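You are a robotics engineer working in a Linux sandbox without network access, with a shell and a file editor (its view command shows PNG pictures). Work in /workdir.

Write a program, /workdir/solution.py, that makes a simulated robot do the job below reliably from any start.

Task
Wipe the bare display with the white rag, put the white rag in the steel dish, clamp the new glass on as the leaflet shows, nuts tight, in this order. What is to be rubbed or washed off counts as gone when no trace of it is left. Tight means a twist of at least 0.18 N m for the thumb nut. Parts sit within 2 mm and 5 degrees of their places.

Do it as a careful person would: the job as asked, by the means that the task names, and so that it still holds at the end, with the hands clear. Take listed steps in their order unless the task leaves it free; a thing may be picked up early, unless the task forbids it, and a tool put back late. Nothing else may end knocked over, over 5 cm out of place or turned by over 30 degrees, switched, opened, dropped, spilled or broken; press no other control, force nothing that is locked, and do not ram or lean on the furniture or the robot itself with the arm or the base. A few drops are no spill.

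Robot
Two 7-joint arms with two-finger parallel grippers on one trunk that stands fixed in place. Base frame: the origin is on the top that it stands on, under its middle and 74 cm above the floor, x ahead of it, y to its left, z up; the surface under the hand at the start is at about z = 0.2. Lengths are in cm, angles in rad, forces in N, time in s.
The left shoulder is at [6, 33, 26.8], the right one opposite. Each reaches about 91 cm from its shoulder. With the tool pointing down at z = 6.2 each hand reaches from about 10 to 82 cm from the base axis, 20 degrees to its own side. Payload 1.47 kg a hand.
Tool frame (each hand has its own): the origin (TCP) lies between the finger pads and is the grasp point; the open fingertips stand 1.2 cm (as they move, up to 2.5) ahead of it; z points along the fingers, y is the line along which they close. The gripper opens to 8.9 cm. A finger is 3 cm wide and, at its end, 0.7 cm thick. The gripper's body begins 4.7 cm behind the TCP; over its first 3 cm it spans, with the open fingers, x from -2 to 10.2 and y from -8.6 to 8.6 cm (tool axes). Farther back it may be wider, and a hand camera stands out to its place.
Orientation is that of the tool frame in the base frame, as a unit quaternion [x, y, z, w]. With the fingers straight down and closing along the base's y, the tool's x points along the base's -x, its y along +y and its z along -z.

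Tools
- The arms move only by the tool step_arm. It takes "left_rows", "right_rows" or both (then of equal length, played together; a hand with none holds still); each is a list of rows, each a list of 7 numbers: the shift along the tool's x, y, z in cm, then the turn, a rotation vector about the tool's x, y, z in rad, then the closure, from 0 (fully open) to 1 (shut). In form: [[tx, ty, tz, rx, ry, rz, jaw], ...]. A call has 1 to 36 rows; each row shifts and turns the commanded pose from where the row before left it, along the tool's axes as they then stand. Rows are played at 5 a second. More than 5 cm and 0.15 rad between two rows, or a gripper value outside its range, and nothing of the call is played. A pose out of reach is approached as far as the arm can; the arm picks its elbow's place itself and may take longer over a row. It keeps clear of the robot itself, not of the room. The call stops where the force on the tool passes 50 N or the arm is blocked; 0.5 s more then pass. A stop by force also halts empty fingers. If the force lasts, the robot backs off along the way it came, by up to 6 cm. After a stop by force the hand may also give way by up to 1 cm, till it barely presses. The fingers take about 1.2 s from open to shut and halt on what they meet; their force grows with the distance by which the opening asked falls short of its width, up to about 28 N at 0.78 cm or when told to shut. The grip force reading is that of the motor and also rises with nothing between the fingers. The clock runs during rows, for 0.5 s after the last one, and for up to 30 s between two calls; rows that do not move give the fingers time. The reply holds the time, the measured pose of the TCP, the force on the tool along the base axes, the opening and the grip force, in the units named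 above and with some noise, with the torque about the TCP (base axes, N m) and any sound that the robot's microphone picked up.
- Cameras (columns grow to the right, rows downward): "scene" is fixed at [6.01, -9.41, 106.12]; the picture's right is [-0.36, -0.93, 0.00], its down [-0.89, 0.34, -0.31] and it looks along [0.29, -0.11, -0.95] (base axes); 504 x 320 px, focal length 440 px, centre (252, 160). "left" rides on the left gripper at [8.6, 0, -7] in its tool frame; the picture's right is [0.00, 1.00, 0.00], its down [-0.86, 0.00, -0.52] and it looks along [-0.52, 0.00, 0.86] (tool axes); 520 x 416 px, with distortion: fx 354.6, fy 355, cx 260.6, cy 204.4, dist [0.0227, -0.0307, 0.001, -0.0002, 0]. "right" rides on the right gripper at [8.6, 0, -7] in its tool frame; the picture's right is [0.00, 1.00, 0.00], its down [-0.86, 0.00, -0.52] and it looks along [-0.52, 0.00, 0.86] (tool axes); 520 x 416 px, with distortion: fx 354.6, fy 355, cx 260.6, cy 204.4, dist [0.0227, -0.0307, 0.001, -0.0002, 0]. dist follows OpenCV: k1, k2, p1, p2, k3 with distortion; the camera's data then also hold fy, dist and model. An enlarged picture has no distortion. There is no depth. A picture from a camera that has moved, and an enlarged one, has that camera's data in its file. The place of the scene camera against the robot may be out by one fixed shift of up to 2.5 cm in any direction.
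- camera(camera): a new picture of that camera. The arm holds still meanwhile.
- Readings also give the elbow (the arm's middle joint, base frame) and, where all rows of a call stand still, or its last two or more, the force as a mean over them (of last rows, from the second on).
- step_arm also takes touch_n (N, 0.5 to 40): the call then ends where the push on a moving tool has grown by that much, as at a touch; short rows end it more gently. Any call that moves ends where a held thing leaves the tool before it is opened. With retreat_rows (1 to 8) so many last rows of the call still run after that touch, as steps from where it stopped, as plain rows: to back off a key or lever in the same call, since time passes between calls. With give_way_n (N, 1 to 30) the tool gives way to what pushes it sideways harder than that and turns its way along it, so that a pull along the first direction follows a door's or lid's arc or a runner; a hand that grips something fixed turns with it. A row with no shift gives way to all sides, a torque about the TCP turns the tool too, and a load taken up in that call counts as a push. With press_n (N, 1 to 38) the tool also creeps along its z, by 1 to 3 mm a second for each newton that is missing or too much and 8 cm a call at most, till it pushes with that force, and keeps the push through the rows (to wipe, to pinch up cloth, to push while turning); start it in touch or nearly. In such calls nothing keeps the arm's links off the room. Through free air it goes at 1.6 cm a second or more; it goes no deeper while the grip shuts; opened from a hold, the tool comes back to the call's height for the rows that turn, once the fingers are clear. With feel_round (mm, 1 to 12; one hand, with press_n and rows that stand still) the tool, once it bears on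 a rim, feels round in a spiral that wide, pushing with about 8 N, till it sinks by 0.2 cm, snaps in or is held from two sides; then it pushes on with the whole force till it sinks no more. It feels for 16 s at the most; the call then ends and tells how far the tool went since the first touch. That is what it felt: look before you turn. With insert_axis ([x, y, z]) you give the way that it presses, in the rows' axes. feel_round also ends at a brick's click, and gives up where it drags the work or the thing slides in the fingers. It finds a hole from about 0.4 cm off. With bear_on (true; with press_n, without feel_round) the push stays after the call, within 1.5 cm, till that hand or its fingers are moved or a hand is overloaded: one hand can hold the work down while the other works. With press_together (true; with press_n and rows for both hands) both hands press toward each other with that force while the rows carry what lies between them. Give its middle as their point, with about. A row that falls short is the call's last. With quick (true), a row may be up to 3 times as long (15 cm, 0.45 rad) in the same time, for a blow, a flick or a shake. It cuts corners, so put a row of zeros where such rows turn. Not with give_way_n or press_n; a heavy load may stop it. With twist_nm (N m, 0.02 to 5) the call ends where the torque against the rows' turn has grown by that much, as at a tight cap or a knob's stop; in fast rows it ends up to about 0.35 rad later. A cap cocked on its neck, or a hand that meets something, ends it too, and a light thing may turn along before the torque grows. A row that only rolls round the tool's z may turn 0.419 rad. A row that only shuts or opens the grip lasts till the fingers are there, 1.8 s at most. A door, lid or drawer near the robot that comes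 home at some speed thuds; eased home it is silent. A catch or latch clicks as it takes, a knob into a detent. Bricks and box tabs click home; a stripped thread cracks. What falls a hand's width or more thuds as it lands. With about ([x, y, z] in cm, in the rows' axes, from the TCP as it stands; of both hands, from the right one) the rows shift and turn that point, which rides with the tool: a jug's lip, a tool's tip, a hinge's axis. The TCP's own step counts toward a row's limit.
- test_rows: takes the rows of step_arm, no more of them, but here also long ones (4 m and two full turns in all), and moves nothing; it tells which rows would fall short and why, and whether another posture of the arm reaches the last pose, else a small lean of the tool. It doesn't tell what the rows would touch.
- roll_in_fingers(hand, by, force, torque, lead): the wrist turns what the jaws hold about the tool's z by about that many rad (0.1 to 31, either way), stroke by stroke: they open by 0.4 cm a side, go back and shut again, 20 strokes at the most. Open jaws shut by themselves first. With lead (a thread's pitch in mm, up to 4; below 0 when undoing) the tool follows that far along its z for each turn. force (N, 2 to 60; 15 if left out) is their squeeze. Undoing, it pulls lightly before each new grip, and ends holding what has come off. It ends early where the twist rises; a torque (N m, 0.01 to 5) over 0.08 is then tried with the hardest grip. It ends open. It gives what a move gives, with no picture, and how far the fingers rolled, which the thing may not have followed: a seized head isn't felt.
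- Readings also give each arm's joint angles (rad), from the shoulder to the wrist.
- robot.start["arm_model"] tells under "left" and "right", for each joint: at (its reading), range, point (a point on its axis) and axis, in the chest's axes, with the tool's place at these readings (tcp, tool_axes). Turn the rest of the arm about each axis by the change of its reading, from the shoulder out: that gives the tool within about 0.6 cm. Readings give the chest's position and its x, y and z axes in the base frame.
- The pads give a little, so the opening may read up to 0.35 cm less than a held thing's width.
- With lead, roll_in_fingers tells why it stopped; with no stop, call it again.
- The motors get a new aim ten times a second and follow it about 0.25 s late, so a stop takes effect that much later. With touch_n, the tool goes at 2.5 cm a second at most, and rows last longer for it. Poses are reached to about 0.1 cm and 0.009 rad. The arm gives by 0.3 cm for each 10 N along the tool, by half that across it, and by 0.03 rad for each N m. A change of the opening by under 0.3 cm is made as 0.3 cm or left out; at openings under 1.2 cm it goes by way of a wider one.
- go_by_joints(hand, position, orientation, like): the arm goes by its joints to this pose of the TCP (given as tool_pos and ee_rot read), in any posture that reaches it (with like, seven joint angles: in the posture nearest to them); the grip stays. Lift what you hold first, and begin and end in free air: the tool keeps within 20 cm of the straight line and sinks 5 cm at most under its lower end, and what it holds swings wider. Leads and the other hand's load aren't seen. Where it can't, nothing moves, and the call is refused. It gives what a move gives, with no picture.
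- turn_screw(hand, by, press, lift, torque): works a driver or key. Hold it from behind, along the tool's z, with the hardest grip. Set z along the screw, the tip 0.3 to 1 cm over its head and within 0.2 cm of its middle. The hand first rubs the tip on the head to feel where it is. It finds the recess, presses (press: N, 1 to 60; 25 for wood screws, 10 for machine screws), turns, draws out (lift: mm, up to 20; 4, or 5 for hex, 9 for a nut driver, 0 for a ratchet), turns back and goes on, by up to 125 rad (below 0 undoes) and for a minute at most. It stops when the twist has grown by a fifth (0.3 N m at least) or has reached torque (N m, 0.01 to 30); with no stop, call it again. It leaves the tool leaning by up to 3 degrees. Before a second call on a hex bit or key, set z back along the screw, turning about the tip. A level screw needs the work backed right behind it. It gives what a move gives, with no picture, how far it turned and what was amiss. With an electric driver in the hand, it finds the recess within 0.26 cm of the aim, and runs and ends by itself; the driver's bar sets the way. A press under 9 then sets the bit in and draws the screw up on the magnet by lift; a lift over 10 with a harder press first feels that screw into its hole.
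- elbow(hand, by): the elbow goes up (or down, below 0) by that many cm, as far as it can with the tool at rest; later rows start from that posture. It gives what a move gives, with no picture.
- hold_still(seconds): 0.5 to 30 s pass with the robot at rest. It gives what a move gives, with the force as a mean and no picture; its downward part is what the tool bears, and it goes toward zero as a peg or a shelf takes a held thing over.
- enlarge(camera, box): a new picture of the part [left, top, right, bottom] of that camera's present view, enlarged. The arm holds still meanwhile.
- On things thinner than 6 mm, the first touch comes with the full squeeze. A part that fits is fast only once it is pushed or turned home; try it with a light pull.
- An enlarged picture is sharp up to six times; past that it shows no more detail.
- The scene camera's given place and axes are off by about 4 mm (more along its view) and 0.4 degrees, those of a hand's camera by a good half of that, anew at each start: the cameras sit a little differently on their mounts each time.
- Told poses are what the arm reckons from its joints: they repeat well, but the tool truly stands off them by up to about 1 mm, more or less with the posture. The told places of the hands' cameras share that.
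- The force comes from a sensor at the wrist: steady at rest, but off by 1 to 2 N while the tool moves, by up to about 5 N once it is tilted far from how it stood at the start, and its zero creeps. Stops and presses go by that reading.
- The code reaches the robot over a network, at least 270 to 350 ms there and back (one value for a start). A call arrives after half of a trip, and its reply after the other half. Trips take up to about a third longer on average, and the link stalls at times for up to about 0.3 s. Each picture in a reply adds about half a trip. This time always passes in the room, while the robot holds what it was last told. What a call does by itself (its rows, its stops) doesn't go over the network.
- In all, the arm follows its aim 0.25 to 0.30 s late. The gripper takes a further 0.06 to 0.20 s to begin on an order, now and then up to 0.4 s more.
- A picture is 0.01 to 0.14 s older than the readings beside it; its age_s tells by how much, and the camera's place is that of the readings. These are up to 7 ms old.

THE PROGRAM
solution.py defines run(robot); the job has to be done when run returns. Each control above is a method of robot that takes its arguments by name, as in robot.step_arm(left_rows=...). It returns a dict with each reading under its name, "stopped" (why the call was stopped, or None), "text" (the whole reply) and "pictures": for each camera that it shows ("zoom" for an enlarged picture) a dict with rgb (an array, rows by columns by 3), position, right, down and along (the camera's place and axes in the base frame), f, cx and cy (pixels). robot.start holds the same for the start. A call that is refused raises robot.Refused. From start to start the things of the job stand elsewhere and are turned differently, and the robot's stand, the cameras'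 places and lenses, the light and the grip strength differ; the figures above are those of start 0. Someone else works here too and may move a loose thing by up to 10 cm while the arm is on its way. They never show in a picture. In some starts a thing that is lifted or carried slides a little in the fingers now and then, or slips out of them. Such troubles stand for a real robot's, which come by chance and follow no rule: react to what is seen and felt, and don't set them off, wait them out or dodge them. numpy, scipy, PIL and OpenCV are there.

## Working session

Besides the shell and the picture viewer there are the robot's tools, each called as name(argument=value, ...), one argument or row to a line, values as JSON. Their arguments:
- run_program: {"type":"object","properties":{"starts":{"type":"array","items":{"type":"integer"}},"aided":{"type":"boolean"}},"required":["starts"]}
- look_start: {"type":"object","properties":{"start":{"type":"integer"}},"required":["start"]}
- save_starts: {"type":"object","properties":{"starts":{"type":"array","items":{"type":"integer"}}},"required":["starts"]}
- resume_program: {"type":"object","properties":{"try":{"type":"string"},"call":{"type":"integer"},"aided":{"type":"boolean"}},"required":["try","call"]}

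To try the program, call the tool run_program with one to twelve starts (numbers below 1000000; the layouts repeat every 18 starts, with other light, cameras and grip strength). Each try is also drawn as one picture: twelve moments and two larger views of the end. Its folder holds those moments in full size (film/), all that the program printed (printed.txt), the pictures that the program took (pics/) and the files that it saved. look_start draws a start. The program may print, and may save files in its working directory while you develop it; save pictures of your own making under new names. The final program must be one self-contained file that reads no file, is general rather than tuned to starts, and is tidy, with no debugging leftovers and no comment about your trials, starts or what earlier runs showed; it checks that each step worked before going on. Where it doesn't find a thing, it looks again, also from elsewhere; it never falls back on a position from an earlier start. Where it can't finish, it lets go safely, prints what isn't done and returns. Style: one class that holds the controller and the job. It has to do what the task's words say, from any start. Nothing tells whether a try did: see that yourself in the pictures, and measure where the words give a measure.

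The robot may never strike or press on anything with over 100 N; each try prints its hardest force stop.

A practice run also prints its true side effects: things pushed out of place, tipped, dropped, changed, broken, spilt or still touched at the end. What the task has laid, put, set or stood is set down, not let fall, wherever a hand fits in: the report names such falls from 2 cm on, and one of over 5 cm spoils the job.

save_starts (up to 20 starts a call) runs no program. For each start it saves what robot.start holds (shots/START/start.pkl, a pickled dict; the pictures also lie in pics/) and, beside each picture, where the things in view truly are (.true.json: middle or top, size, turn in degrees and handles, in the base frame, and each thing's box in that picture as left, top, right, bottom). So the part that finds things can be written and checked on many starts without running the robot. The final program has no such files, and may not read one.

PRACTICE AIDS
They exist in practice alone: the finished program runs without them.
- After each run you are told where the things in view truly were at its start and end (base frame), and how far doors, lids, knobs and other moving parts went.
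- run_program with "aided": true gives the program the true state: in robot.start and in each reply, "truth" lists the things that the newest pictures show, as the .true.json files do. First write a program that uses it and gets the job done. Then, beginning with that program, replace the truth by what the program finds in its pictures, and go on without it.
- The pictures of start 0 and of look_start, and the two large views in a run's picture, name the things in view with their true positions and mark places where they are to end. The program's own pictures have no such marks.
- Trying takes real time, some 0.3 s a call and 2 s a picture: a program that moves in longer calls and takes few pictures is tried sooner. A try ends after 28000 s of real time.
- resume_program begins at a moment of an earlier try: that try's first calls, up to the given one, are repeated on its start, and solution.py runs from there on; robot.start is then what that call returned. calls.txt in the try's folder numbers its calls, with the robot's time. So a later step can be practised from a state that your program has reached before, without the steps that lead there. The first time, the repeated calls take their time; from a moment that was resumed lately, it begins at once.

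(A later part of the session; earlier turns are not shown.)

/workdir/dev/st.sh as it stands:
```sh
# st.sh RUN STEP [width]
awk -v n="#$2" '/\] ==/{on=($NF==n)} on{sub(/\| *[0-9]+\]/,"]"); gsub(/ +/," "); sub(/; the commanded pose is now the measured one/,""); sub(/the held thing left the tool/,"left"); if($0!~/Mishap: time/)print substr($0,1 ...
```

```bash
cd /workdir && sh dev/st.sh 038_start472 16 230 | head -12; sh dev/st.sh 038_start472 15 200 | head;sh dev/st.sh 038_start475 16 230 | head -12; echo; sh dev/st.sh 038_start466 9 150 | head -24; echo; sh dev/st.sh 038_start470 9 150 | head -14; echo; sh dev/st.sh 038_start474 5 150 | head -7; sh dev/st.sh 038_start475 5 150 | head -9; sh dev/st.sh 038_start476 5 150 | head -16
```

```text
[ 873.5] == secure_nut nut #16
[ 905.5] roll right 31.0 2.67 4 it turns too hard, or the strokes slip, at about 0.25 N m (27.99 -34.57 7.17 105.5° t0.3)
Mishap: the nut could not be turned: it turns too hard, or the strokes slip, at about 0.25 N m.
[ 941.9] roll right 31.0 2.618 4 the twist at the wrist rose to the torque asked for (28.01 -34.64 7.12 118.8° t0.1)
[ 943.1] sits 68 True (0.01 -0.00 0.06 0.0° t0.2) 0.98/1.00 TRUE [28.0, -34.6] [4.2, 5.6] y95.0 t0
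[ 696.6] == turn_nut nut #15
[ 765.4] roll right 31.0 17.453 7 None (28.04 -15.37 7.29 -10.6° t0.2)
[ 827.4] roll right 31.0 15.708 6 None (27.97 -15.39 7.01 -10.8° t0.4)
[ 872.3] roll right 23.387667764616282 6.336 5 the twist at the wrist rose to the torque asked for (28.02 -15.40 6.84 144.4° t0.1)
[1035.5] == secure_nut nut #16
[1071.6] roll right 31.0 3.211 4 it turns too hard, or the strokes slip, at about 0.26 N m (28.00 -24.60 7.08 74.7° t0.3)
Mishap: the nut could not be turned: it turns too hard, or the strokes slip, at about 0.26 N m.
[1092.9] roll right 31.0 0.175 2 the twist at the wrist rose to the torque asked for (27.98 -24.65 7.11 74.7° t0.1)
[1094.1] sits 77 True (-0.01 0.00 0.10 0.0° t0.2) 0.96/1.00 TRUE [28.0, -24.6] [4.3, 5.7] y97.0 t0

[ 496.2] == place_on_jig plate #9
[ 502.0] confirm 49 pressure plate True (20.10 -43.00 0.16 94.5° t0.6) 0.74+0.93/0.91 TRUE [20.0, -42.8] [0.2, 1.0] y-85.0 t0
[ 502.0] take ('right', 'folded') (19.46 -40.51 2.49 94.7° t0.0) open 6.4 merit 0.99 off 2.4 FEEL 
[ 510.1] lower to 1.92 touch 2.21 
[ 512.9] grip 5.0 23.2 (20.01 -40.62 2.53 94.8° t0.2) [0.3, 0.4, 3.8]
[ 514.5] hold 50 (0.15 0.02 0.07 -0.2° t0.3) 0.99/0.54 at (20.13 -42.80 7.37 94.5° t0.5) TRUE [20.1, -42.7] [7.4, 8.3] y-85.0 t0
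[ 519.5] hold 51 (-0.04 -0.01 0.04 -0.1° t0.4) 0.93/0.55 at (28.07 -15.13 6.24 89.9° t0.5) TRUE [28.1, -15.0] [6.3, 7.1] y-90.0 t0
[ 525.4] lower to 4.78 touch 5.94 part 3.57
[ 531.2] STOPPED step_arm stopped in row 3 (right hand): it sank and bears again, or is held from two sides
[ 531.2] FELT {'the right tool went since the first touch': [-0.1, -0.09, -0.53]}
[ 534.0] sits 52 False (-0.08 0.10 0.19 -0.1° t1.7) 0.74/0.90 TRUE [27.9, -15.0] [2.7, 4.5] y-90.0 t2
Mishap: the pressure plate does not sit in its place.
[ 543.2] examine 54 pressure plate True (27.90 -15.08 3.14 89.8° t2.5) 0.70+0.85/1.00 0.70+0.85/1.00 0.69+0.85/1.00 TRUE [27.9, -15.0] [2.7, 4.5] y-90
[ 553.0] verify 55 False (27.93 -15.01 3.17 89.8° t2.4) 0.68/0.92
[ 562.9] examine 57 pressure plate True (27.90 -15.06 3.13 89.7° t2.6) 0.70+0.76/0.93 0.70+0.76/0.93 0.70+0.76/0.93 TRUE [27.9, -15.0] [2.7, 4.5] y-90
[ 571.1] take ('right', 'folded') (27.87 -17.38 5.65 -90.2° t2.5) open 6.4 merit 2.97 off 2.4 
[ 578.2] grip 5.0 24.9 (27.85 -17.31 5.65 -90.2° t2.8) [-0.7, 0.6, 0.0]
[ 579.7] hold 58 (-0.03 -0.09 -0.01 -0.0° t0.3) 0.97/0.54 at (27.88 -15.10 7.32 89.8° t2.8) TRUE [27.9, -15.1] [6.8, 8.6] y-90.0 t3
[ 582.9] hold 59 (0.05 0.07 0.02 0.1° t0.1) 0.91/0.54 at (27.91 -15.02 6.17 89.7° t0.1) TRUE [27.9, -15.0] [6.2, 7.1] y-90.0 t1
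[ 589.4] lower to 4.84 touch 5.36 part 2.96
[ 592.3] sits 60 True (0.07 -0.04 -0.02 -0.1° t0.3) 0.67/0.91 TRUE [28.0, -15.0] [2.9, 3.7] y-90.0 t0

[ 620.9] == place_on_jig plate #9
[ 625.8] confirm 66 pressure plate True (21.50 -49.42 0.20 72.8° t0.2) 0.85+0.94/0.92 TRUE [21.6, -49.5] [0.2, 1.0] y-107.0 t0
[ 625.8] take ('right', 'folded') (22.20 -46.71 2.61 72.8° t0.0) open 6.4 merit 2.79 off 2.4 
[ 634.3] grip 4.99 24.6 (22.26 -47.12 2.69 72.8° t0.2) [-0.7, 0.3, 2.6]
[ 636.1] hold 67 (0.04 0.11 -0.10 0.0° t0.2) 0.95/0.55 at (21.45 -49.30 7.39 72.8° t0.3) TRUE [21.5, -49.5] [7.4, 8.2] y-107.0 t0
[ 640.4] hold 68 (-0.04 -0.04 0.04 0.1° t0.1) 0.95/0.55 at (27.99 -19.93 6.27 89.7° t0.2) TRUE [28.1, -20.0] [6.3, 7.1] y-90.0 t0
[ 646.5] lower to 4.84 touch 5.54 part 3.08
[ 649.0] sits 69 False (-0.03 -0.02 0.22 0.2° t2.2) 0.77/0.91 TRUE [28.1, -20.0] [2.7, 4.5] y-90.0 t3
Mishap: the pressure plate does not sit in its place.
[ 658.0] examine 71 pressure plate True (28.07 -19.93 3.14 90.0° t2.5) 0.68+0.83/1.00 0.68+0.83/1.00 0.67+0.84/1.00 TRUE [28.1, -20.0] [2.7, 4.5] y-90
[ 666.3] verify 72 True (28.07 -19.92 3.18 90.0° t2.5) 0.84/0.91
[ 666.3] take ('right', 'folded') (28.08 -22.22 5.65 -90.0° t2.5) open 6.4 merit 2.97 off 2.4 
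[ 673.6] grip 4.99 25.3 (28.09 -22.20 5.72 -89.8° t2.4) [-0.9, 0.2, 0.9]
[ 676.1] DROP 0.6 (29.87 -20.96 9.82 -89.9° t2.5)

[ 78.4] == place_on_jig guide #5
[ 87.2] confirm 13 end guide True (42.16 -62.04 0.19 101.0° t0.1) 0.85+0.95/1.00 TRUE [42.1, -62.2] [0.2, 1.4] y-79.0 t0
[ 87.2] take ('right', 'folded') (42.14 -61.86 2.39 100.8° t0.0) open 8.2 merit 3.06 off -0.0 
[ 94.7] lower to 2.39 touch 2.85 
Mishap: the fingers met something at the end guide.
[ 136.4] examine 17 end guide True (34.95 -61.57 0.19 99.1° t0.0) 0.95+0.90/1.00 0.90+0.88/1.00 0.90+0.88/1.00 TRUE [34.9, -61.7] [0.2, 1.4] y-81.0 t0
[ 155.2] verify 18 True (34.93 -61.55 0.19 98.9° t0.4) 0.95/1.00
[ 71.1] == place_on_jig guide #5
[ 78.6] confirm 13 end guide True (22.91 -55.12 0.22 43.8° t0.3) 0.87+0.97/1.00 TRUE [23.1, -55.1] [0.2, 1.4] y-136.0 t0
[ 78.6] take ('right', 'folded') (22.95 -54.96 2.39 43.7° t0.0) open 8.2 merit 3.83 off -0.0 
[ 87.2] grip 6.19 0.0 (22.94 -55.13 2.42 43.8° t0.2) [0.5, 0.3, 0.0]
[ 88.6] grip 8.21 0.1 (22.94 -55.13 2.42 43.8° t0.2) [0.5, 0.4, 0.1]
Mishap: the fingers did not close on the end guide.
[ 119.0] examine 17 end guide True (21.34 -64.95 0.05 48.5° t0.0) 0.97+0.97/1.00 0.92+0.97/1.00 0.92+0.97/1.00 TRUE [21.5, -64.9] [0.0, 1.2] y-131.0 t
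[ 128.6] verify 18 True (21.35 -64.95 0.02 48.5° t0.1) 0.96/1.00
[ 128.6] take ('right', 'upright') (21.82 -64.40 2.07 -131.5° t0.0) open 8.2 merit 1.84 off -0.7 RELAY
[ 77.1] == place_on_jig guide #5
[ 88.9] confirm 13 end guide True (44.48 -33.40 0.22 -155.1° t0.1) 0.82+0.95/1.00 TRUE [44.4, -33.3] [0.2, 1.4] y25.0 t0
[ 88.9] take ('right', 'folded') (43.95 -33.48 2.39 -155.4° t0.0) open 7.5 merit 2.30 off -0.0 
[ 98.4] grip 6.8 12.7 (44.46 -33.38 2.39 -154.8° t0.3) [0.0, -0.1, -0.4]
[ 101.5] DROP 0.3 (40.58 -28.66 9.83 -154.9° t0.2)
[ 106.2] LOST in step_arm None [[28.08, 47.98, 22.03], [32.12, -22.81, 9.77]] [8.88, 6.16]
Mishap: the end guide slipped out of the fingers.
[ 123.0] examine 17 end guide True (35.65 -26.62 1.02 -179.0° t28.5) 0.76+0.89/1.00 0.76+0.87/1.00 0.76+0.87/1.00 TRUE [35.3, -26.6] [0.2, 2.8] y1.0 t
[ 132.4] verify 18 True (35.62 -26.62 1.00 -178.9° t28.4) 0.93/1.00
[ 132.4] take ('right', 'folded') (34.48 -26.64 3.17 1.0° t28.5) open 8.2 merit 0.44 off 0.0 FEEL 
[ 140.6] lower to 2.25 touch 2.70 
[ 143.7] grip 6.8 12.4 (34.50 -26.62 3.07 1.2° t28.2) [0.4, -0.9, -1.7]
[ 145.5] hold 19 (0.02 0.01 0.02 -0.0° t1.1) 0.89/1.00 at (35.60 -26.70 7.68 -179.2° t29.5) TRUE [35.3, -26.6] [6.9, 9.6] y1.0 t30
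[ 145.5] REFUSED go_by_joints it found no way there; nothing moved {'position': [28.12, -26.62, 9.8], 'like': [1.88, 0.47, -1.88, 2.6, -2.5, -0.81, -2
Mishap: the right arm could not get to its place.
[ 156.7] lower to 5.43 free 5.36 part 2.93
```

```bash
cd /workdir && sh dev/st.sh 038_start465 6 165 | sed -n '/DROP/,$p' | grep -v "verify\|grip [67]\.[0-9]* 0\.[01]" | head -22; echo; sh dev/st.sh 038_start474 7 165 | sed -n '/DROP/,$p' | grep -v "verify" | head -20; for a in "469 10" "469 11" "471 11" "473 10" "474 10" "476 10"; do set -- $a; echo; sh dev/st.sh 038_start$1 $2 165 | sed -n '/DROP/,$p' | grep -v slipped | head -6; done
```

```text
[ 177.7] DROP 0.3 (27.31 -6.03 9.96 -13.3° t0.0)
[ 182.2] LOST in step_arm None [[28.11, 47.98, 22.03], [27.7, -17.49, 9.91]] [8.89, 5.11]
Mishap: the display slipped out of the fingers.
[ 230.9] examine 26 display True (27.42 -7.19 1.41 2.8° t0.0) 0.54+0.91/1.00 0.54+0.87/1.00 0.49+0.91/1.00 TRUE [27.4, -7.1] [1.3, 1.7] y3.0 t1
[ 240.2] take ('left', 'upright') (30.01 -7.06 3.57 -177.2° t0.0) open 7.1 merit -2.84 off -2.6 FEEL 
[ 246.9] lower to 2.74 touch 3.65 
Mishap: the fingers met something at the display.
[ 259.8] examine 29 display True (27.44 -7.17 1.37 2.9° t0.0) 0.78+0.83/1.00 0.73+0.85/1.00 0.77+0.75/1.00 TRUE [27.4, -7.1] [1.3, 1.7] y3.0 t1
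[ 270.4] take ('left', 'upright') (24.84 -7.31 3.57 -177.1° t0.0) open 6.4 merit -3.25 off 2.6 FEEL 
[ 277.4] lower to 2.92 touch 3.39 
[ 279.9] grip 5.11 1.6 (24.89 -7.41 3.66 -177.1° t0.1) [-0.9, -1.0, 2.9]
Mishap: the fingers did not close on the display.
[ 295.4] examine 32 display True (27.22 -6.94 1.40 -2.4° t2.0) 0.77+0.90/1.00 0.77+0.90/1.00 0.77+0.90/1.00 TRUE [27.2, -6.9] [1.3, 1.7] y-2.0 t1
[ 306.4] take ('left', 'upright') (25.92 -6.88 3.57 -2.4° t0.0) open 7.1 merit -2.55 off -1.3 FEEL 
[ 313.5] lower to 2.74 touch 3.27 
[ 315.9] grip 5.18 2.3 (25.92 -7.08 3.77 -2.5° t0.0) [-1.5, -1.3, 3.4]
Mishap: the fingers did not close on the display.
[ 330.7] examine 35 display True (27.27 -6.90 1.46 -2.4° t0.0) 0.76+0.81/1.00 0.70+0.83/1.00 0.70+0.83/1.00 TRUE [27.2, -6.9] [1.3, 1.7] y-3.0 t1
[ 340.6] take ('left', 'upright') (22.64 -6.71 3.57 -2.4° t0.0) open 7.1 merit -2.90 off -4.6 FEEL RELAY
[ 347.9] lower to 2.74 touch 3.23 
[ 350.3] grip 5.11 1.4 (22.63 -6.92 3.65 -2.7° t0.5) [-1.2, -2.1, 2.5]
Mishap: the fingers did not close on the display.

[ 310.4] DROP 0.6 (21.09 -10.86 9.82 -178.4° t0.3)
[ 315.8] LOST in step_arm None [[22.12, -18.3, 9.73], [13.99, -56.97, 10.96]] [5.07, 5.48]
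Mishap: the glass slipped out of the fingers.
[ 367.6] examine 36 glass True (21.45 -8.79 0.26 -14.7° t3.0) 0.88+0.98/1.00 0.88+0.98/1.00 0.88+0.98/1.00 TRUE [21.4, -8.8] [0.2, 0.8] y-15.0 t177
[ 374.6] take ('left', 'upright') (16.97 -7.72 2.57 -14.7° t3.0) open 7.1 merit -2.94 off -4.6 FEEL RELAY
[ 382.2] lower to 1.75 touch 2.33 
[ 384.9] grip 5.14 2.3 (17.01 -7.87 2.88 -14.5° t2.9) [-0.5, -0.2, 5.5]
[ 386.8] grip 7.1 0.1 (17.02 -7.88 2.89 -14.5° t3.0) [0.0, -0.2, -0.1]
Mishap: the fingers did not close on the glass.
[ 396.7] examine 39 glass True (21.57 -8.75 0.24 -15.4° t3.1) 0.92+0.98/1.00 0.92+0.97/1.00 0.92+0.97/1.00 TRUE [21.5, -8.7] [0.2, 0.8] y-15.0 t177
[ 405.8] posture off 0.26 [ 1.53 0.06 -0.2 2.37 0. 0.76 1.06] [ 1.27 0.07 0.06 2.37 -0.02 0.77 1.07]
[ 405.8] take ('left', 'upright') (15.98 -7.33 2.56 -15.4° t3.1) open 7.1 merit -3.74 off -5.8 FEEL RELAY
[ 413.3] lower to 1.74 touch 2.31 
[ 416.0] grip 5.11 4.5 (16.05 -7.52 2.89 -15.6° t2.9) [-0.8, -1.4, 5.5]
[ 417.9] grip 7.07 0.0 (16.05 -7.53 2.91 -15.7° t2.9) [-0.1, 0.0, 0.0]
Mishap: the fingers did not close on the glass.
[ 428.8] examine 42 glass True (21.66 -8.71 0.28 -16.4° t3.0) 0.89+0.83/1.00 0.89+0.83/1.00 0.89+0.83/1.00 TRUE [21.6, -8.7] [0.2, 0.8] y-16.0 t177
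[ 438.0] take ('left', 'upright') (16.10 -7.19 2.61 -16.4° t3.0) open 7.1 merit -7.66 off -5.8 FEEL RELAY
[ 445.6] lower to 1.79 touch 2.32 
[ 448.4] grip 5.14 2.2 (16.16 -7.32 2.89 -16.4° t2.8) [-0.4, 0.4, 6.3]

[ 503.6] DROP 0.0 (36.65 -57.11 9.39 44.8° t0.3)
[ 508.6] LOST in step_arm None [[28.12, 47.97, 22.01], [36.67, -57.11, 9.4]] [6.72, 1.36]
[ 517.1] examine 47 washer False (36.67 -57.12 0.20 44.8° t0.0) TRUE [37.3, -57.8] [-0.2, 2.4] y61.0 t90
[ 584.4] examine 53 washer False (36.67 -57.12 0.20 44.8° t0.0) TRUE [37.3, -57.8] [-0.2, 2.4] y61.0 t90
[ 612.8] examine 55 washer False (36.67 -57.12 0.20 44.8° t0.0) TRUE [37.3, -57.8] [-0.2, 2.4] y61.0 t90
[ 681.7] examine 65 washer False (36.67 -57.12 0.20 44.8° t0.0) TRUE [37.3, -57.8] [-0.2, 2.4] y61.0 t90

[ 864.5] DROP 0.6 (37.82 -31.75 9.78 89.8° t0.4)
[ 869.1] LOST in step_arm None [[27.97, 47.94, 22.03], [31.32, -23.74, 9.79]] [6.72, 1.4]
[ 889.5] examine 92 washer True (35.36 -28.08 0.24 89.8° t0.0) 0.77+0.76/1.00 0.71+0.77/1.00 0.72+0.75/1.00 TRUE [35.1, -28.0] [0.2, 0.7] y171.0 t0
[ 889.5] PULL None
Mishap: the washer is out of reach.
[ 916.2] examine 94 washer True (35.32 -28.01 0.32 89.8° t0.0) 0.79+0.76/1.00 0.77+0.77/1.00 0.75+0.77/1.00 TRUE [35.1, -28.0] [0.2, 0.7] y171.0 t0

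[ 379.1] DROP 0.3 (38.79 -10.78 9.74 135.0° t0.1)
[ 383.8] LOST in step_arm None [[27.98, 48.02, 21.97], [31.23, -17.22, 9.75]] [6.72, 1.44]
[ 420.0] examine 50 washer True (35.58 -10.45 0.26 135.1° t0.0) 0.84+0.83/1.00 0.82+0.85/1.00 0.80+0.85/1.00 TRUE [35.5, -10.5] [0.2, 0.7] y-109.0 t0
[ 420.0] PULL None
Mishap: the washer is out of reach.
[ 449.1] examine 52 washer True (35.57 -10.47 0.26 135.1° t0.0) 0.85+0.86/1.00 0.80+0.85/1.00 0.80+0.85/1.00 TRUE [35.5, -10.5] [0.2, 0.7] y-109.0 t0

[ 329.8] DROP 1.0 (33.62 -23.20 9.87 74.7° t0.3)
[ 334.9] LOST in step_arm None [[28.0, 47.85, 22.02], [33.65, -23.22, 9.88]] [6.72, 1.4]
[ 357.0] examine 43 washer False (33.83 -22.56 0.20 74.7° t0.0) TRUE [43.9, -21.4] [-0.2, 2.4] y-116.0 t90
[ 426.3] examine 49 washer False (33.83 -22.56 0.20 74.7° t0.0) TRUE [43.9, -21.4] [-0.2, 2.4] y-116.0 t90
[ 445.4] examine 53 washer False (33.83 -22.56 0.20 74.7° t0.0) TRUE [43.9, -21.4] [-0.2, 2.4] y-116.0 t90
[ 508.7] examine 59 washer False (33.83 -22.56 0.20 74.7° t0.0) TRUE [43.9, -21.4] [-0.2, 2.4] y-116.0 t90

[ 657.9] DROP 0.6 (31.04 -34.01 9.80 89.7° t0.1)
[ 662.4] LOST in step_arm None [[28.07, 47.97, 22.04], [29.21, -31.93, 9.79]] [7.55, 1.41]
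[ 682.9] examine 64 washer False (29.21 -31.93 0.20 89.7° t0.0) TRUE [30.1, -29.9] [-0.2, 2.4] y-20.0 t90
[ 698.5] examine 67 washer False (29.21 -31.93 0.20 89.7° t0.0) TRUE [30.1, -29.9] [-0.2, 2.4] y-20.0 t90
[ 709.8] examine 69 washer False (29.21 -31.93 0.20 89.7° t0.0) 
[ 751.0] examine 73 washer False (29.21 -31.93 0.20 89.7° t0.0) 

[ 575.0] DROP 0.3 (36.36 -48.12 9.80 -150.0° t0.2)
[ 579.6] LOST in step_arm None [[28.02, 47.95, 22.0], [35.37, -44.89, 9.76]] [6.72, 1.44]
[ 588.2] examine 62 washer False (35.37 -44.90 0.20 -150.0° t0.0) TRUE [36.6, -47.0] [-0.2, 2.4] y-123.0 t90
[ 624.2] examine 68 washer False (35.37 -44.90 0.20 -150.0° t0.0) TRUE [36.6, -47.0] [-0.2, 2.4] y-123.0 t90
[ 704.8] examine 77 washer False (35.37 -44.90 0.20 -150.0° t0.0) TRUE [36.6, -47.0] [-0.2, 2.4] y-123.0 t90
[ 776.8] examine 83 washer False (35.37 -44.90 0.20 -150.0° t0.0) TRUE [36.6, -47.0] [-0.2, 2.4] y-123.0 t90
```

```bash
cd /workdir; ls; wc -l src/*.py; cat dev/build.sh
```

```text
dev
pics
runs
shots
solution.py
src
start0
   47 src/a_head.py
   93 src/b_geom.py
   99 src/b_parts.py
  368 src/b_sight.py
  313 src/c_motion.py
  212 src/d_vision.py
  202 src/e_plan.py
  176 src/f_handle.py
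  185 src/g_job.py
 1695 total
# build.sh [final | dev ["steps to skip"] ["{drops}"] | resume STATEFILE ["skip"] ["{drops}"]]
cd /workdir; cat src/*.py > dev/job.py
base() { cat dev/job.py; echo; echo "import sys,pickle,time,os; J=Record()"; sed -e '1,3d' -e 's/a,b,c=J.sightings,J.held_pose,J.fit/G=globals(); a,b,c=G["sightings"],G["held_pose"],G["fit"]/' -e 's/J.sightings,J.held_pose,J.fit=sightings,held_pose,fit/G.update(sightings=sightings,held_pose=held_pose,fit=fit)/' dev/harness.py; }
case "$1" in
 final) cp dev/job.py solution.py;;
 dev) { base; echo "def run(robot):"; echo "    j=make(robot); j.skip=\"$2\".split(); j.drops=dict($3)"; echo "    j.run()"; } > solution.py;;
 resume) { base; python3 dev/resume.py "$2" "$3" "$4"; } > solution.py;;
esac
python3 -c "import ast;ast.parse(open('/workdir/solution.py').read())"
```

```bash
cd /workdir; cat src/a_head.py src/b_parts.py
```

```text
"""Wipe a phone display, put the rag away and clamp a new cover glass onto the display.

Lengths are in cm and angles in rad. Poses are 4 x 4 matrices in the base frame. A part's own
frame lies in the middle of its underside, x along its length. The jig's frame lies in the
middle of its red bed, x toward the fixed black guide.
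"""
import itertools
from types import SimpleNamespace as Record

import cv2
import numpy as np
from scipy.ndimage import distance_transform_edt
from scipy.spatial.transform import Rotation

HANDS = ("left", "right")

# The robot. An arm is "upright" (wrist nearer to the shoulder than the tool, long reach) or
# "folded" (wrist beyond the tool), which lets it work close to its own column.
ARMS = (("right", "folded"), ("left", "upright"), ("right", "upright"))
FULL_OPENING = 8.89
COLUMN_RADIUS = 7.5
# How much thicker a finger is at a height over its tip, and points on the hand's body in the tool's frame.
FINGER_BACK = ((0, 0), (0.2, 0.7), (0.4, 1.4), (0.65, 2.1), (0.9, 3), (2, 4.5), (3.4, 7))
HAND_BODY = ([(x, y, -4.7) for x in (4, 6, 8, 10.2) for y in (-2, 0, 2)] + [(-2, y, -4.7) for y in range(-8, 9, 2)]
             + [(-4, y, z) for y in (-3, 0, 3) for z in range(-20, -7, 2)])
RIGHTING = Record(start=0.15, swing=1.37)   # a toppled thing is taken with this slant and turned by this much at most
HOVER = 9.8             # height of the TCP at which fingers and load pass over the studs
WALL_FROM_JIG = 62.0    # free room to the right of the jig
STOCK = Record(from_jig=26.0, height=10.0)  # the back of the bench, which the wrist stays over or in front of
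NEAREST_BOUNDS = (49.0, -76.0)              # x of the stock and y of the wall until the jig has been seen
PARKING = {ARMS[0]: (14.0, -57.0, 11.0), ARMS[1]: (28.0, 48.0, 22.0), ARMS[2]: (28.0, -56.0, 30.0)}

# The bench.
MAT = 0.2                           # height of the blue mat over the table
MAT_TINT = np.array([-0.70, 0.19])  # its log(red / green) and log(blue / green) in white light
BENCH = (0.0, -86.0, 66.0, 44.0)    # the part of the table that is searched: x, y to x, y
LOOKOUTS = ((34.0, 0.0, 32.0), (34.0, 23.0, 32.0), (35.0, -46.0, 32.0), (35.0, -22.0, 32.0))
MORE_LOOKOUTS = ((30.0, -62.0, 26.0), (44.0, -58.0, 28.0), (22.0, -8.0, 24.0), (42.0, 8.0, 28.0))
LEVELS = np.arange(MAT, 5.1, 0.8)   # heights at which a thing is sought once it has fallen or been moved
LEAFLET = Record(width=42.0, height=26.7, slope=np.radians(63))

# The jig.
JIG_TOP = 1.4
JIG_MARK = np.array([(x, y, 0.0) for x in (4.2, 4.6, 5.0) for y in (3.8, 4.1, 4.4)])  # its orange triangle
GUIDE_ALONG = 6.515
STUD = Record(along=9.6, tip=5.7, pitch_mm=1.0)
TIGHT_NUT = Record(seat=4.2, torque=0.27)


# ---------------------------------------------------------------------- the parts


def slab(length, width, radius=0.0, x=0.0):
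    """The corners of a rounded rectangle, anticlockwise."""
    corners = []
    for quarter, (sx, sy) in enumerate(((1, 1), (-1, 1), (-1, -1), (1, -1))):
        for angle in (quarter + np.linspace(0, 1, 5 if radius else 1)) * np.pi / 2:
            corners.append((x + sx * (length / 2 - radius) + radius * np.cos(angle),
                            sy * (width / 2 - radius) + radius * np.sin(angle)))
    return np.array(corners)


def disc(diameter, x=0.0, y=0.0, sides=32):
    angles = np.arange(sides) * 2 * np.pi / sides
    return np.c_[np.cos(angles), np.sin(angles)] * diameter / 2 / np.cos(np.pi / sides) + (x, y)


def bore(diameter, x=0.0, y=0.0):
    return disc(diameter, x, y, 16)[::-1]


def edge_points(polygons, z):
    """Points on polygons at height z, each with the direction that leads out of its polygon."""
    points, normals = [], []
    for corners in polygons:
        for start, side in zip(corners, np.roll(corners, -1, 0) - corners):
            length = np.linalg.norm(side)
            count = int(np.ceil(length / 0.4))
            points += [(*(start + side * (step + 0.5) / count), z) for step in range(count)]
            normals += [(side[1] / length, -side[0] / length, 0.0)] * count
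    return np.reshape(points, (-1, 3)), np.reshape(normals, (-1, 3))


def make_faces(outline, height, wall, marks=(), collar=()):
    """A thing's edges on its top and on its underside, where a collar may stand out."""
    faces = []
    for rim, end, faint in ((height, height, ()), (height - wall, 0.0, collar)):
        parts = [edge_points([outline], rim), edge_points(marks, end), edge_points(faint, end)]
        part = np.repeat(range(3), [len(points) for points, _ in parts])
        points, normals = (np.concatenate(column) for column in zip(*parts))
        faces.append(Record(points=points, normals=normals, rim=part == 0, faint=part == 2, z=rim))
    return faces


def make_kind(name, colour, outline, height, marks=(), wall=None, collar=(), **more):
    """What is known of one kind of thing.

    To see it: marks, further edges on its faces; wall, how far down its sides reach; patches, the colours
    and shapes by which it is found; channels, the mixes of red, green and blue that show its edges;
    period, the turn after which it looks the same (0 if it is round); rests, the height at which it lies;
    falls, the turns in which it can come to rest after a fall; sure, the merit from which a sighting counts;
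    borne, the share of its edges that must show after a fall; squeezed, its other shape in the fingers.
    To handle it: solids, what the fingers must keep clear of; held, its width between them; squeeze, how much
    further they are told to shut; bite, how far over its underside their tips stay; offsets, how far off its
    middle it may be taken, the best first; entry, the height at which it meets the jig; home, the height
    under which it has gone in; seat, the height at which it ends.
    """
    size, wall = (*np.ptp(outline, axis=0), height), height if wall is None else wall
    kind = Record(name=name, size=size, wall=wall, faces=make_faces(outline, height, wall, marks, collar),
                  middle=frame((0, 0, height - wall / 2)), patches=[(colour, [outline, *marks])],
                  channels=np.eye(3), period=np.pi, rests=MAT, falls=(), sure=1.4, borne=0.72, squeezed=None,
                  soft=False, solids=[(outline, height)], held=size[1], squeeze=0.6,
                  offsets=(0.0, 1.3, -1.3, 2.6, -2.6))
    vars(kind).update(more)
    return kind


PHONE = slab(12.4, 5.7, 0.6)
TAB = slab(0.6, 3.04, x=-5.77)
FORK = np.array([(-1.62, -3.4), (1.62, -3.4), (1.62, -2.88), (0.26, -2.88),
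                 (0.26, 2.88), (1.62, 2.88), (1.62, 3.4), (-1.62, 3.4)])

BED = make_kind("jig", "red", slab(11.2, 4.6), 0.4, wall=0.0, rests=JIG_TOP, channels=np.array([[1.0], [-1], [0]]))
RAG, SPREAD_RAG = (make_kind("rag", "cloth", disc(width), height, period=0, bite=bite, soft=True, sure=1.1,
                             held=0.95, squeeze=0.95, offsets=offsets)
                   for width, height, bite, offsets in ((5.4, 2.2, 0.6, (0.0,)), (4.2, 1.0, 0.03, (0.0, 1.2, -1.2))))
DISH = make_kind("dish", "grey", slab(12.5, 10.0, 1.3), 2.2, sure=1.1, borne=0.45,
                 solids=[(slab(12.5, 10.0), 0.4)] + [(slab(12.5, 0.8) + (0, y), 2.2) for y in (-4.6, 4.6)]
                 + [(slab(0.8, 10.0, x=x), 2.2) for x in (-5.85, 5.85)])
GUIDE = make_kind("end guide", "blue", FORK, 1.2, [bore(0.55, -0.69, y) for y in (-2, 2)], period=2 * np.pi,
                  falls=[(0, np.pi / 2, 0), (0, -np.pi / 2, 0)], sure=1.2, bite=0.3, offsets=(0.0,),
                  entry=2.6, home=1.8, seat=JIG_TOP)
DISPLAY = make_kind("display", "black", PHONE, 0.3, [TAB], patches=[("black", [PHONE]), ("orange", [TAB])],
                    period=2 * np.pi, rests=1.3, sure=1.05, bite=-0.18, entry=2.6, home=2.25, seat=1.8)
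GLASS = make_kind("glass", "white", PHONE, 0.2, [slab(10.4, 5.08)[::-1]], rests=1.3, bite=-0.27,
                  entry=2.6, home=2.47, seat=2.1)
PAD = make_kind("pad", "red", slab(12.2, 5.5, 0.6), 0.75, borne=0.6, bite=0.15, entry=2.6, home=2.44, seat=2.27,
                squeezed=make_kind("pad", "red", slab(12.2, 5.35, 0.6), 0.75))
PLATE = make_kind("pressure plate", "dark", slab(22.0, 5.0), 0.8, [bore(0.74, x) for x in (-STUD.along, STUD.along)],
                  squeeze=0.9, bite=0.15, offsets=(2.4, -2.4, 4.0, -4.0, 5.5, -5.5, 7.0, -7.0),
                  entry=STUD.tip, home=3.3, seat=2.9)
WASHER = make_kind("washer", "white", disc(2.0), 0.5, [bore(0.67)], period=0, sure=1.35, bite=0.0,
                   offsets=(0.0, 0.7, -0.7), entry=STUD.tip, home=4.1, seat=3.7)
NUT = make_kind("nut", "brass", disc(2.74), 1.4, [bore(0.62)], wall=0.9, collar=[disc(1.4, sides=16)], period=0,
                falls=[(np.pi, 0, 0)] + [(x, y, 0) for x, y in disc(np.pi, sides=8) * np.cos(np.pi / 8)],
                sure=1.1, borne=0.3, held=2.7, bite=0.3, offsets=(0.0, 0.7, -0.7), entry=STUD.tip, home=5.2, seat=4.8)
```

```bash
cd /workdir; cat src/g_job.py
```

```text
    # ------------------------------------------------------------------ the job

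    def over_face(self, arm, display, aside):
        """With the rag in the hand, go to where the camera sees the display's whole face."""
        poses = [at_height(self.lying(display), 21.0) @ pointing_down(0, 0, 0, turn) @ frame((-2.2, aside, 0))
                 for turn in (0.0, np.pi)]
        self.go(arm, max(poses, key=lambda pose: min(self.room_at(arm, pose, 1.0), 3.0)
                         - 0.2 * abs(wrap(heading_of(pose) - heading_of(self.aim[arm[0]])))))

    def inspect_face(self, display):
        """Take the rag to the display and look at its face from two sides; returns the arm and the face."""
        for _ in range(5):
            arm = self.fetch(self.all_of(RAG)[0], self.turned(DISPLAY, lifted(self.lying(display), DISPLAY.size[2])))
            views, before = [], display.pose
            for aside in (5.5, -5.5):
                self.over_face(arm, display, aside)
                views.append(self.look(arm[0]))
            shown = [find_edges(view, DISPLAY, before, 0.1).seen.mean() for view in views]
            clearer, other = views if shown[0] > shown[1] + 0.1 else views[::-1]
            if self.still_there(display, clearer) and refound(other, DISPLAY, before).support > 0.5:
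                return arm, face_of(views, display.pose)
        raise RuntimeError("the display could not be seen well")

    def wipe_display(self):
        """Wipe three times, and on while a trace of the smear shows."""
        display = self.all_of(DISPLAY)[0]
        arm, face = self.inspect_face(display)
        self.smear = face if self.smear is None else self.smear
        faces = []
        for count in range(6):
            self.rub(arm, lifted(self.lying(display), DISPLAY.size[2]), count % 2)
            arm, face = self.inspect_face(display)
            faces.append(face)
            if len(faces) >= 3 and smear_left(self.smear, np.min(faces, 0)) < 0.1:
                return
        self.undone.append("wiping the last trace off the display")

    def rub(self, arm, face, reverse):
        """One round of zigzag strokes over the face, from its middle to either end."""
        hand, bare = arm[0], face[2, 3] + fingertip(self.width(arm[0]))
        poses = [at_height(face, HOVER) @ pointing_down(0, 0, 0, np.pi * turn) for turn in (reverse, 1 - reverse)]
        self.go(arm, max(poses, key=lambda pose: min(self.room_at(arm, at_height(pose, bare), 1.0), 4.0)))
        if not self.lower(hand, bare + 0.15, step=0.3, force=2.5):
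            raise RuntimeError("too little of the rag stands out of the fingers")
        stops = [(0.0, 0.0)]
        for end in (1, -1):
            stops += [(end * along, across) for along in (1.6, 3.2, 3.2) for across in (1.7, -1.7)] + [(0.0, 0.0)]
        rows = [row for a, b in zip(stops, stops[1:]) for row in self.rows(hand, level(*a, 0), level(*b, 0), 0.9)]
        for first in range(0, len(rows), 24):
            stopped = self.call("step_arm", **{hand + "_rows": rows[first:first + 24]}, press_n=4)["stopped"]
            self.aim[hand] = self.tool(hand)
            if stopped or self.tool(hand)[2, 3] < bare - 0.1:
                raise RuntimeError("the rag did not glide over the display")
        self.rise(hand)

    def stow_rag(self):
        """Lay the rag into the dish, the fingers opening along it."""
        rag, dish = self.all_of(RAG)[0], self.all_of(DISH)[0]
        for _ in range(5):
            floors = self.turned(DISH, self.lying(dish) @ level(0, 0, 0.4, np.pi / 2))
            arm = self.fetch(rag, floors)
            hand, best = arm[0], self.best_goal(arm, rag, floors)[0]
            self.go(arm, at_height(floors[best] @ inverse(rag.in_hand), 18.0) @ frame((-1.5, 0, 0)))
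            if self.still_there(dish, self.look(hand)):
                break
        else:
            raise RuntimeError("the dish could not be seen well")
        self.go(arm, pointing_down(*dish.pose[:2, 3], HOVER, heading_of(self.aim[hand])))
        self.lower(hand, floors[0][2, 3] + fingertip(self.width(hand)) + 0.3, step=0.3, force=2.5)
        self.release(hand, 6.0)
        self.slide(hand, lifted(self.aim[hand], 4.0))
        view = self.look(hand)
        if not self.note(rag, sightings([view], RAG, rag.pose, 8.0)):
            self.search(rag)
        self.still_there(dish, view)
        if np.any(np.abs(inverse(dish.pose) @ rag.pose)[:2, 3] > (3.0, 2.5)):
            raise RuntimeError("the rag does not lie in the dish")

    def place_on_jig(self, thing, along, turns):
        """Put a part into its place on the jig's axis, with one of these turns."""
        def goals(hand):
            return [self.jig[hand] @ level(along, 0, thing.kind.seat, turn) for turn in turns]

        arm = self.fetch(thing, goals("right"))
        goal = goals(arm[0])[self.best_goal(arm, thing, goals(arm[0]))[0]]
        self.insert(arm, goal)
        self.release(arm[0])
        if not self.sits_at(thing, arm[0], goal):
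            thing.upset = True
            raise RuntimeError(f"the {thing.kind.name} does not sit in its place")
        thing.pose = goal

    def turn_nut(self, nut, along, turns=None):
        """Run a nut down its stud by so many turns or, without a number, till it is tight; returns the hand."""
        options = [(self.room_at(arm, pose, 4.0), arm, pose) for arm in ARMS for turn in np.arange(8) * np.pi / 4
                   for pose in [self.jig[arm[0]] @ pointing_down(along, 0, HOVER, turn)]]
        _, arm, pose = max(options, key=lambda option: min(option[0], 6.0) - 0.5 * ARMS.index(option[1]))
        hand = arm[0]
        self.park("left" if hand == "right" else "right")
        self.rise(hand)
        self.grip(hand, NUT.held + 1.2)
        self.go(arm, pose)
        if self.lower(hand, nut.pose[2, 3] + NUT.bite + fingertip(NUT.held), step=0.3):
            raise RuntimeError("the fingers met something at the nut")
        left, tight = 2 * np.pi * (turns or 9), False
        while left > 0.5 and not tight:
            reply = self.call("roll_in_fingers", hand=hand, by=min(left, 31.0), lead=STUD.pitch_mm,
                              torque=TIGHT_NUT.torque)
            self.aim[hand], self.opening[hand] = self.tool(hand), self.width(hand)
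            tight = "torque" in (reply["stopped"] or "")
            if reply["stopped"] and not tight:
                raise RuntimeError(f"the nut could not be turned: {reply['stopped']}")
            rolled = abs(reply["fingers rolled"])
            left -= max(rolled, 1.0)
            sunk = rolled / (2 * np.pi) * STUD.pitch_mm / 10
            nut.pose = at_height(nut.pose, max(TIGHT_NUT.seat, nut.pose[2, 3] - sunk))
        self.rise(hand)
        if turns is None and not tight:
            raise RuntimeError("the nut does not come tight")
        return hand

    def secure_nut(self, nut, along):
        """Tighten a nut and see that it has come down onto its washer."""
        hand = self.turn_nut(nut, along)
        if not self.sits_at(nut, hand, self.jig[hand] @ level(along, 0, TIGHT_NUT.seat)):
            raise RuntimeError("the nut has not come down onto its washer")

    def recover(self):
        """After a mishap: set down what the hands hold and draw them up."""
        for hand in HANDS:
            if self.load[hand] is None and self.tool(hand)[2, 3] < HOVER - 0.5:
                self.grip(hand, min(self.width(hand) + 0.4, FULL_OPENING))
            self.rise(hand)
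            if self.load[hand] is not None:
                self.put_aside((hand, self.style(hand)))

    def persist(self, step, *arguments):
        """Do a step, starting it afresh after a mishap. Returns whether it got done."""
        self.blocked = []
        for attempt in range(6):
            try:
                if attempt:
                    self.recover()
                step(*arguments)
                return True
            except (RuntimeError, ValueError, cv2.error, self.robot.Refused) as mishap:
                print(f"Mishap: {mishap}.")
        return False

    def steps(self):
        """The job, as (what is to be done, method, arguments)."""
        yield "finding the things", self.survey
        for arm in ARMS[:2]:
            yield "measuring the jig", self.measure_jig, arm
        yield "wiping the display", self.wipe_display
        yield "putting the rag into the dish", self.stow_rag
        either_way, any_way = (0.0, np.pi), np.pi / 4 * np.array([0, 4, 2, 6, 1, 3, 5, 7])
        for kind, along, turns in ((GUIDE, -GUIDE_ALONG, [0.0]), (DISPLAY, 0, [np.pi]), (GLASS, 0, either_way),
                                   (PAD, 0, either_way), (PLATE, 0, either_way)):
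            yield f"placing the {kind.name}", self.place_on_jig, self.all_of(kind)[0], along, turns
        studs = (-STUD.along, STUD.along)
        for kind in (WASHER, NUT):
            pair = sorted(self.all_of(kind), key=lambda thing: (inverse(self.jig["right"]) @ thing.pose)[0, 3])
            for thing, along in zip(pair, studs):
                yield f"placing a {kind.name}", self.place_on_jig, thing, along, any_way
        yield "running the first nut down", self.turn_nut, pair[0], studs[0], 5
        yield "running the second nut down", self.turn_nut, pair[1], studs[1]
        for nut, along in zip(pair, studs):
            yield "tightening the nuts", self.secure_nut, nut, along

    def run(self):
        """Do the steps in their order as far as they succeed, then clear the hands and report."""
        for what, *step in self.steps():
            if not self.persist(*step):
                self.undone.append(what + ", and all that follows")
                break
        self.persist(self.recover)
        for hand in HANDS:
            self.persist(self.park, hand)
        print(f"Not done: {'; '.join(self.undone)}." if self.undone else "The job is done.")


def run(robot):
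    Job(robot).run()
```

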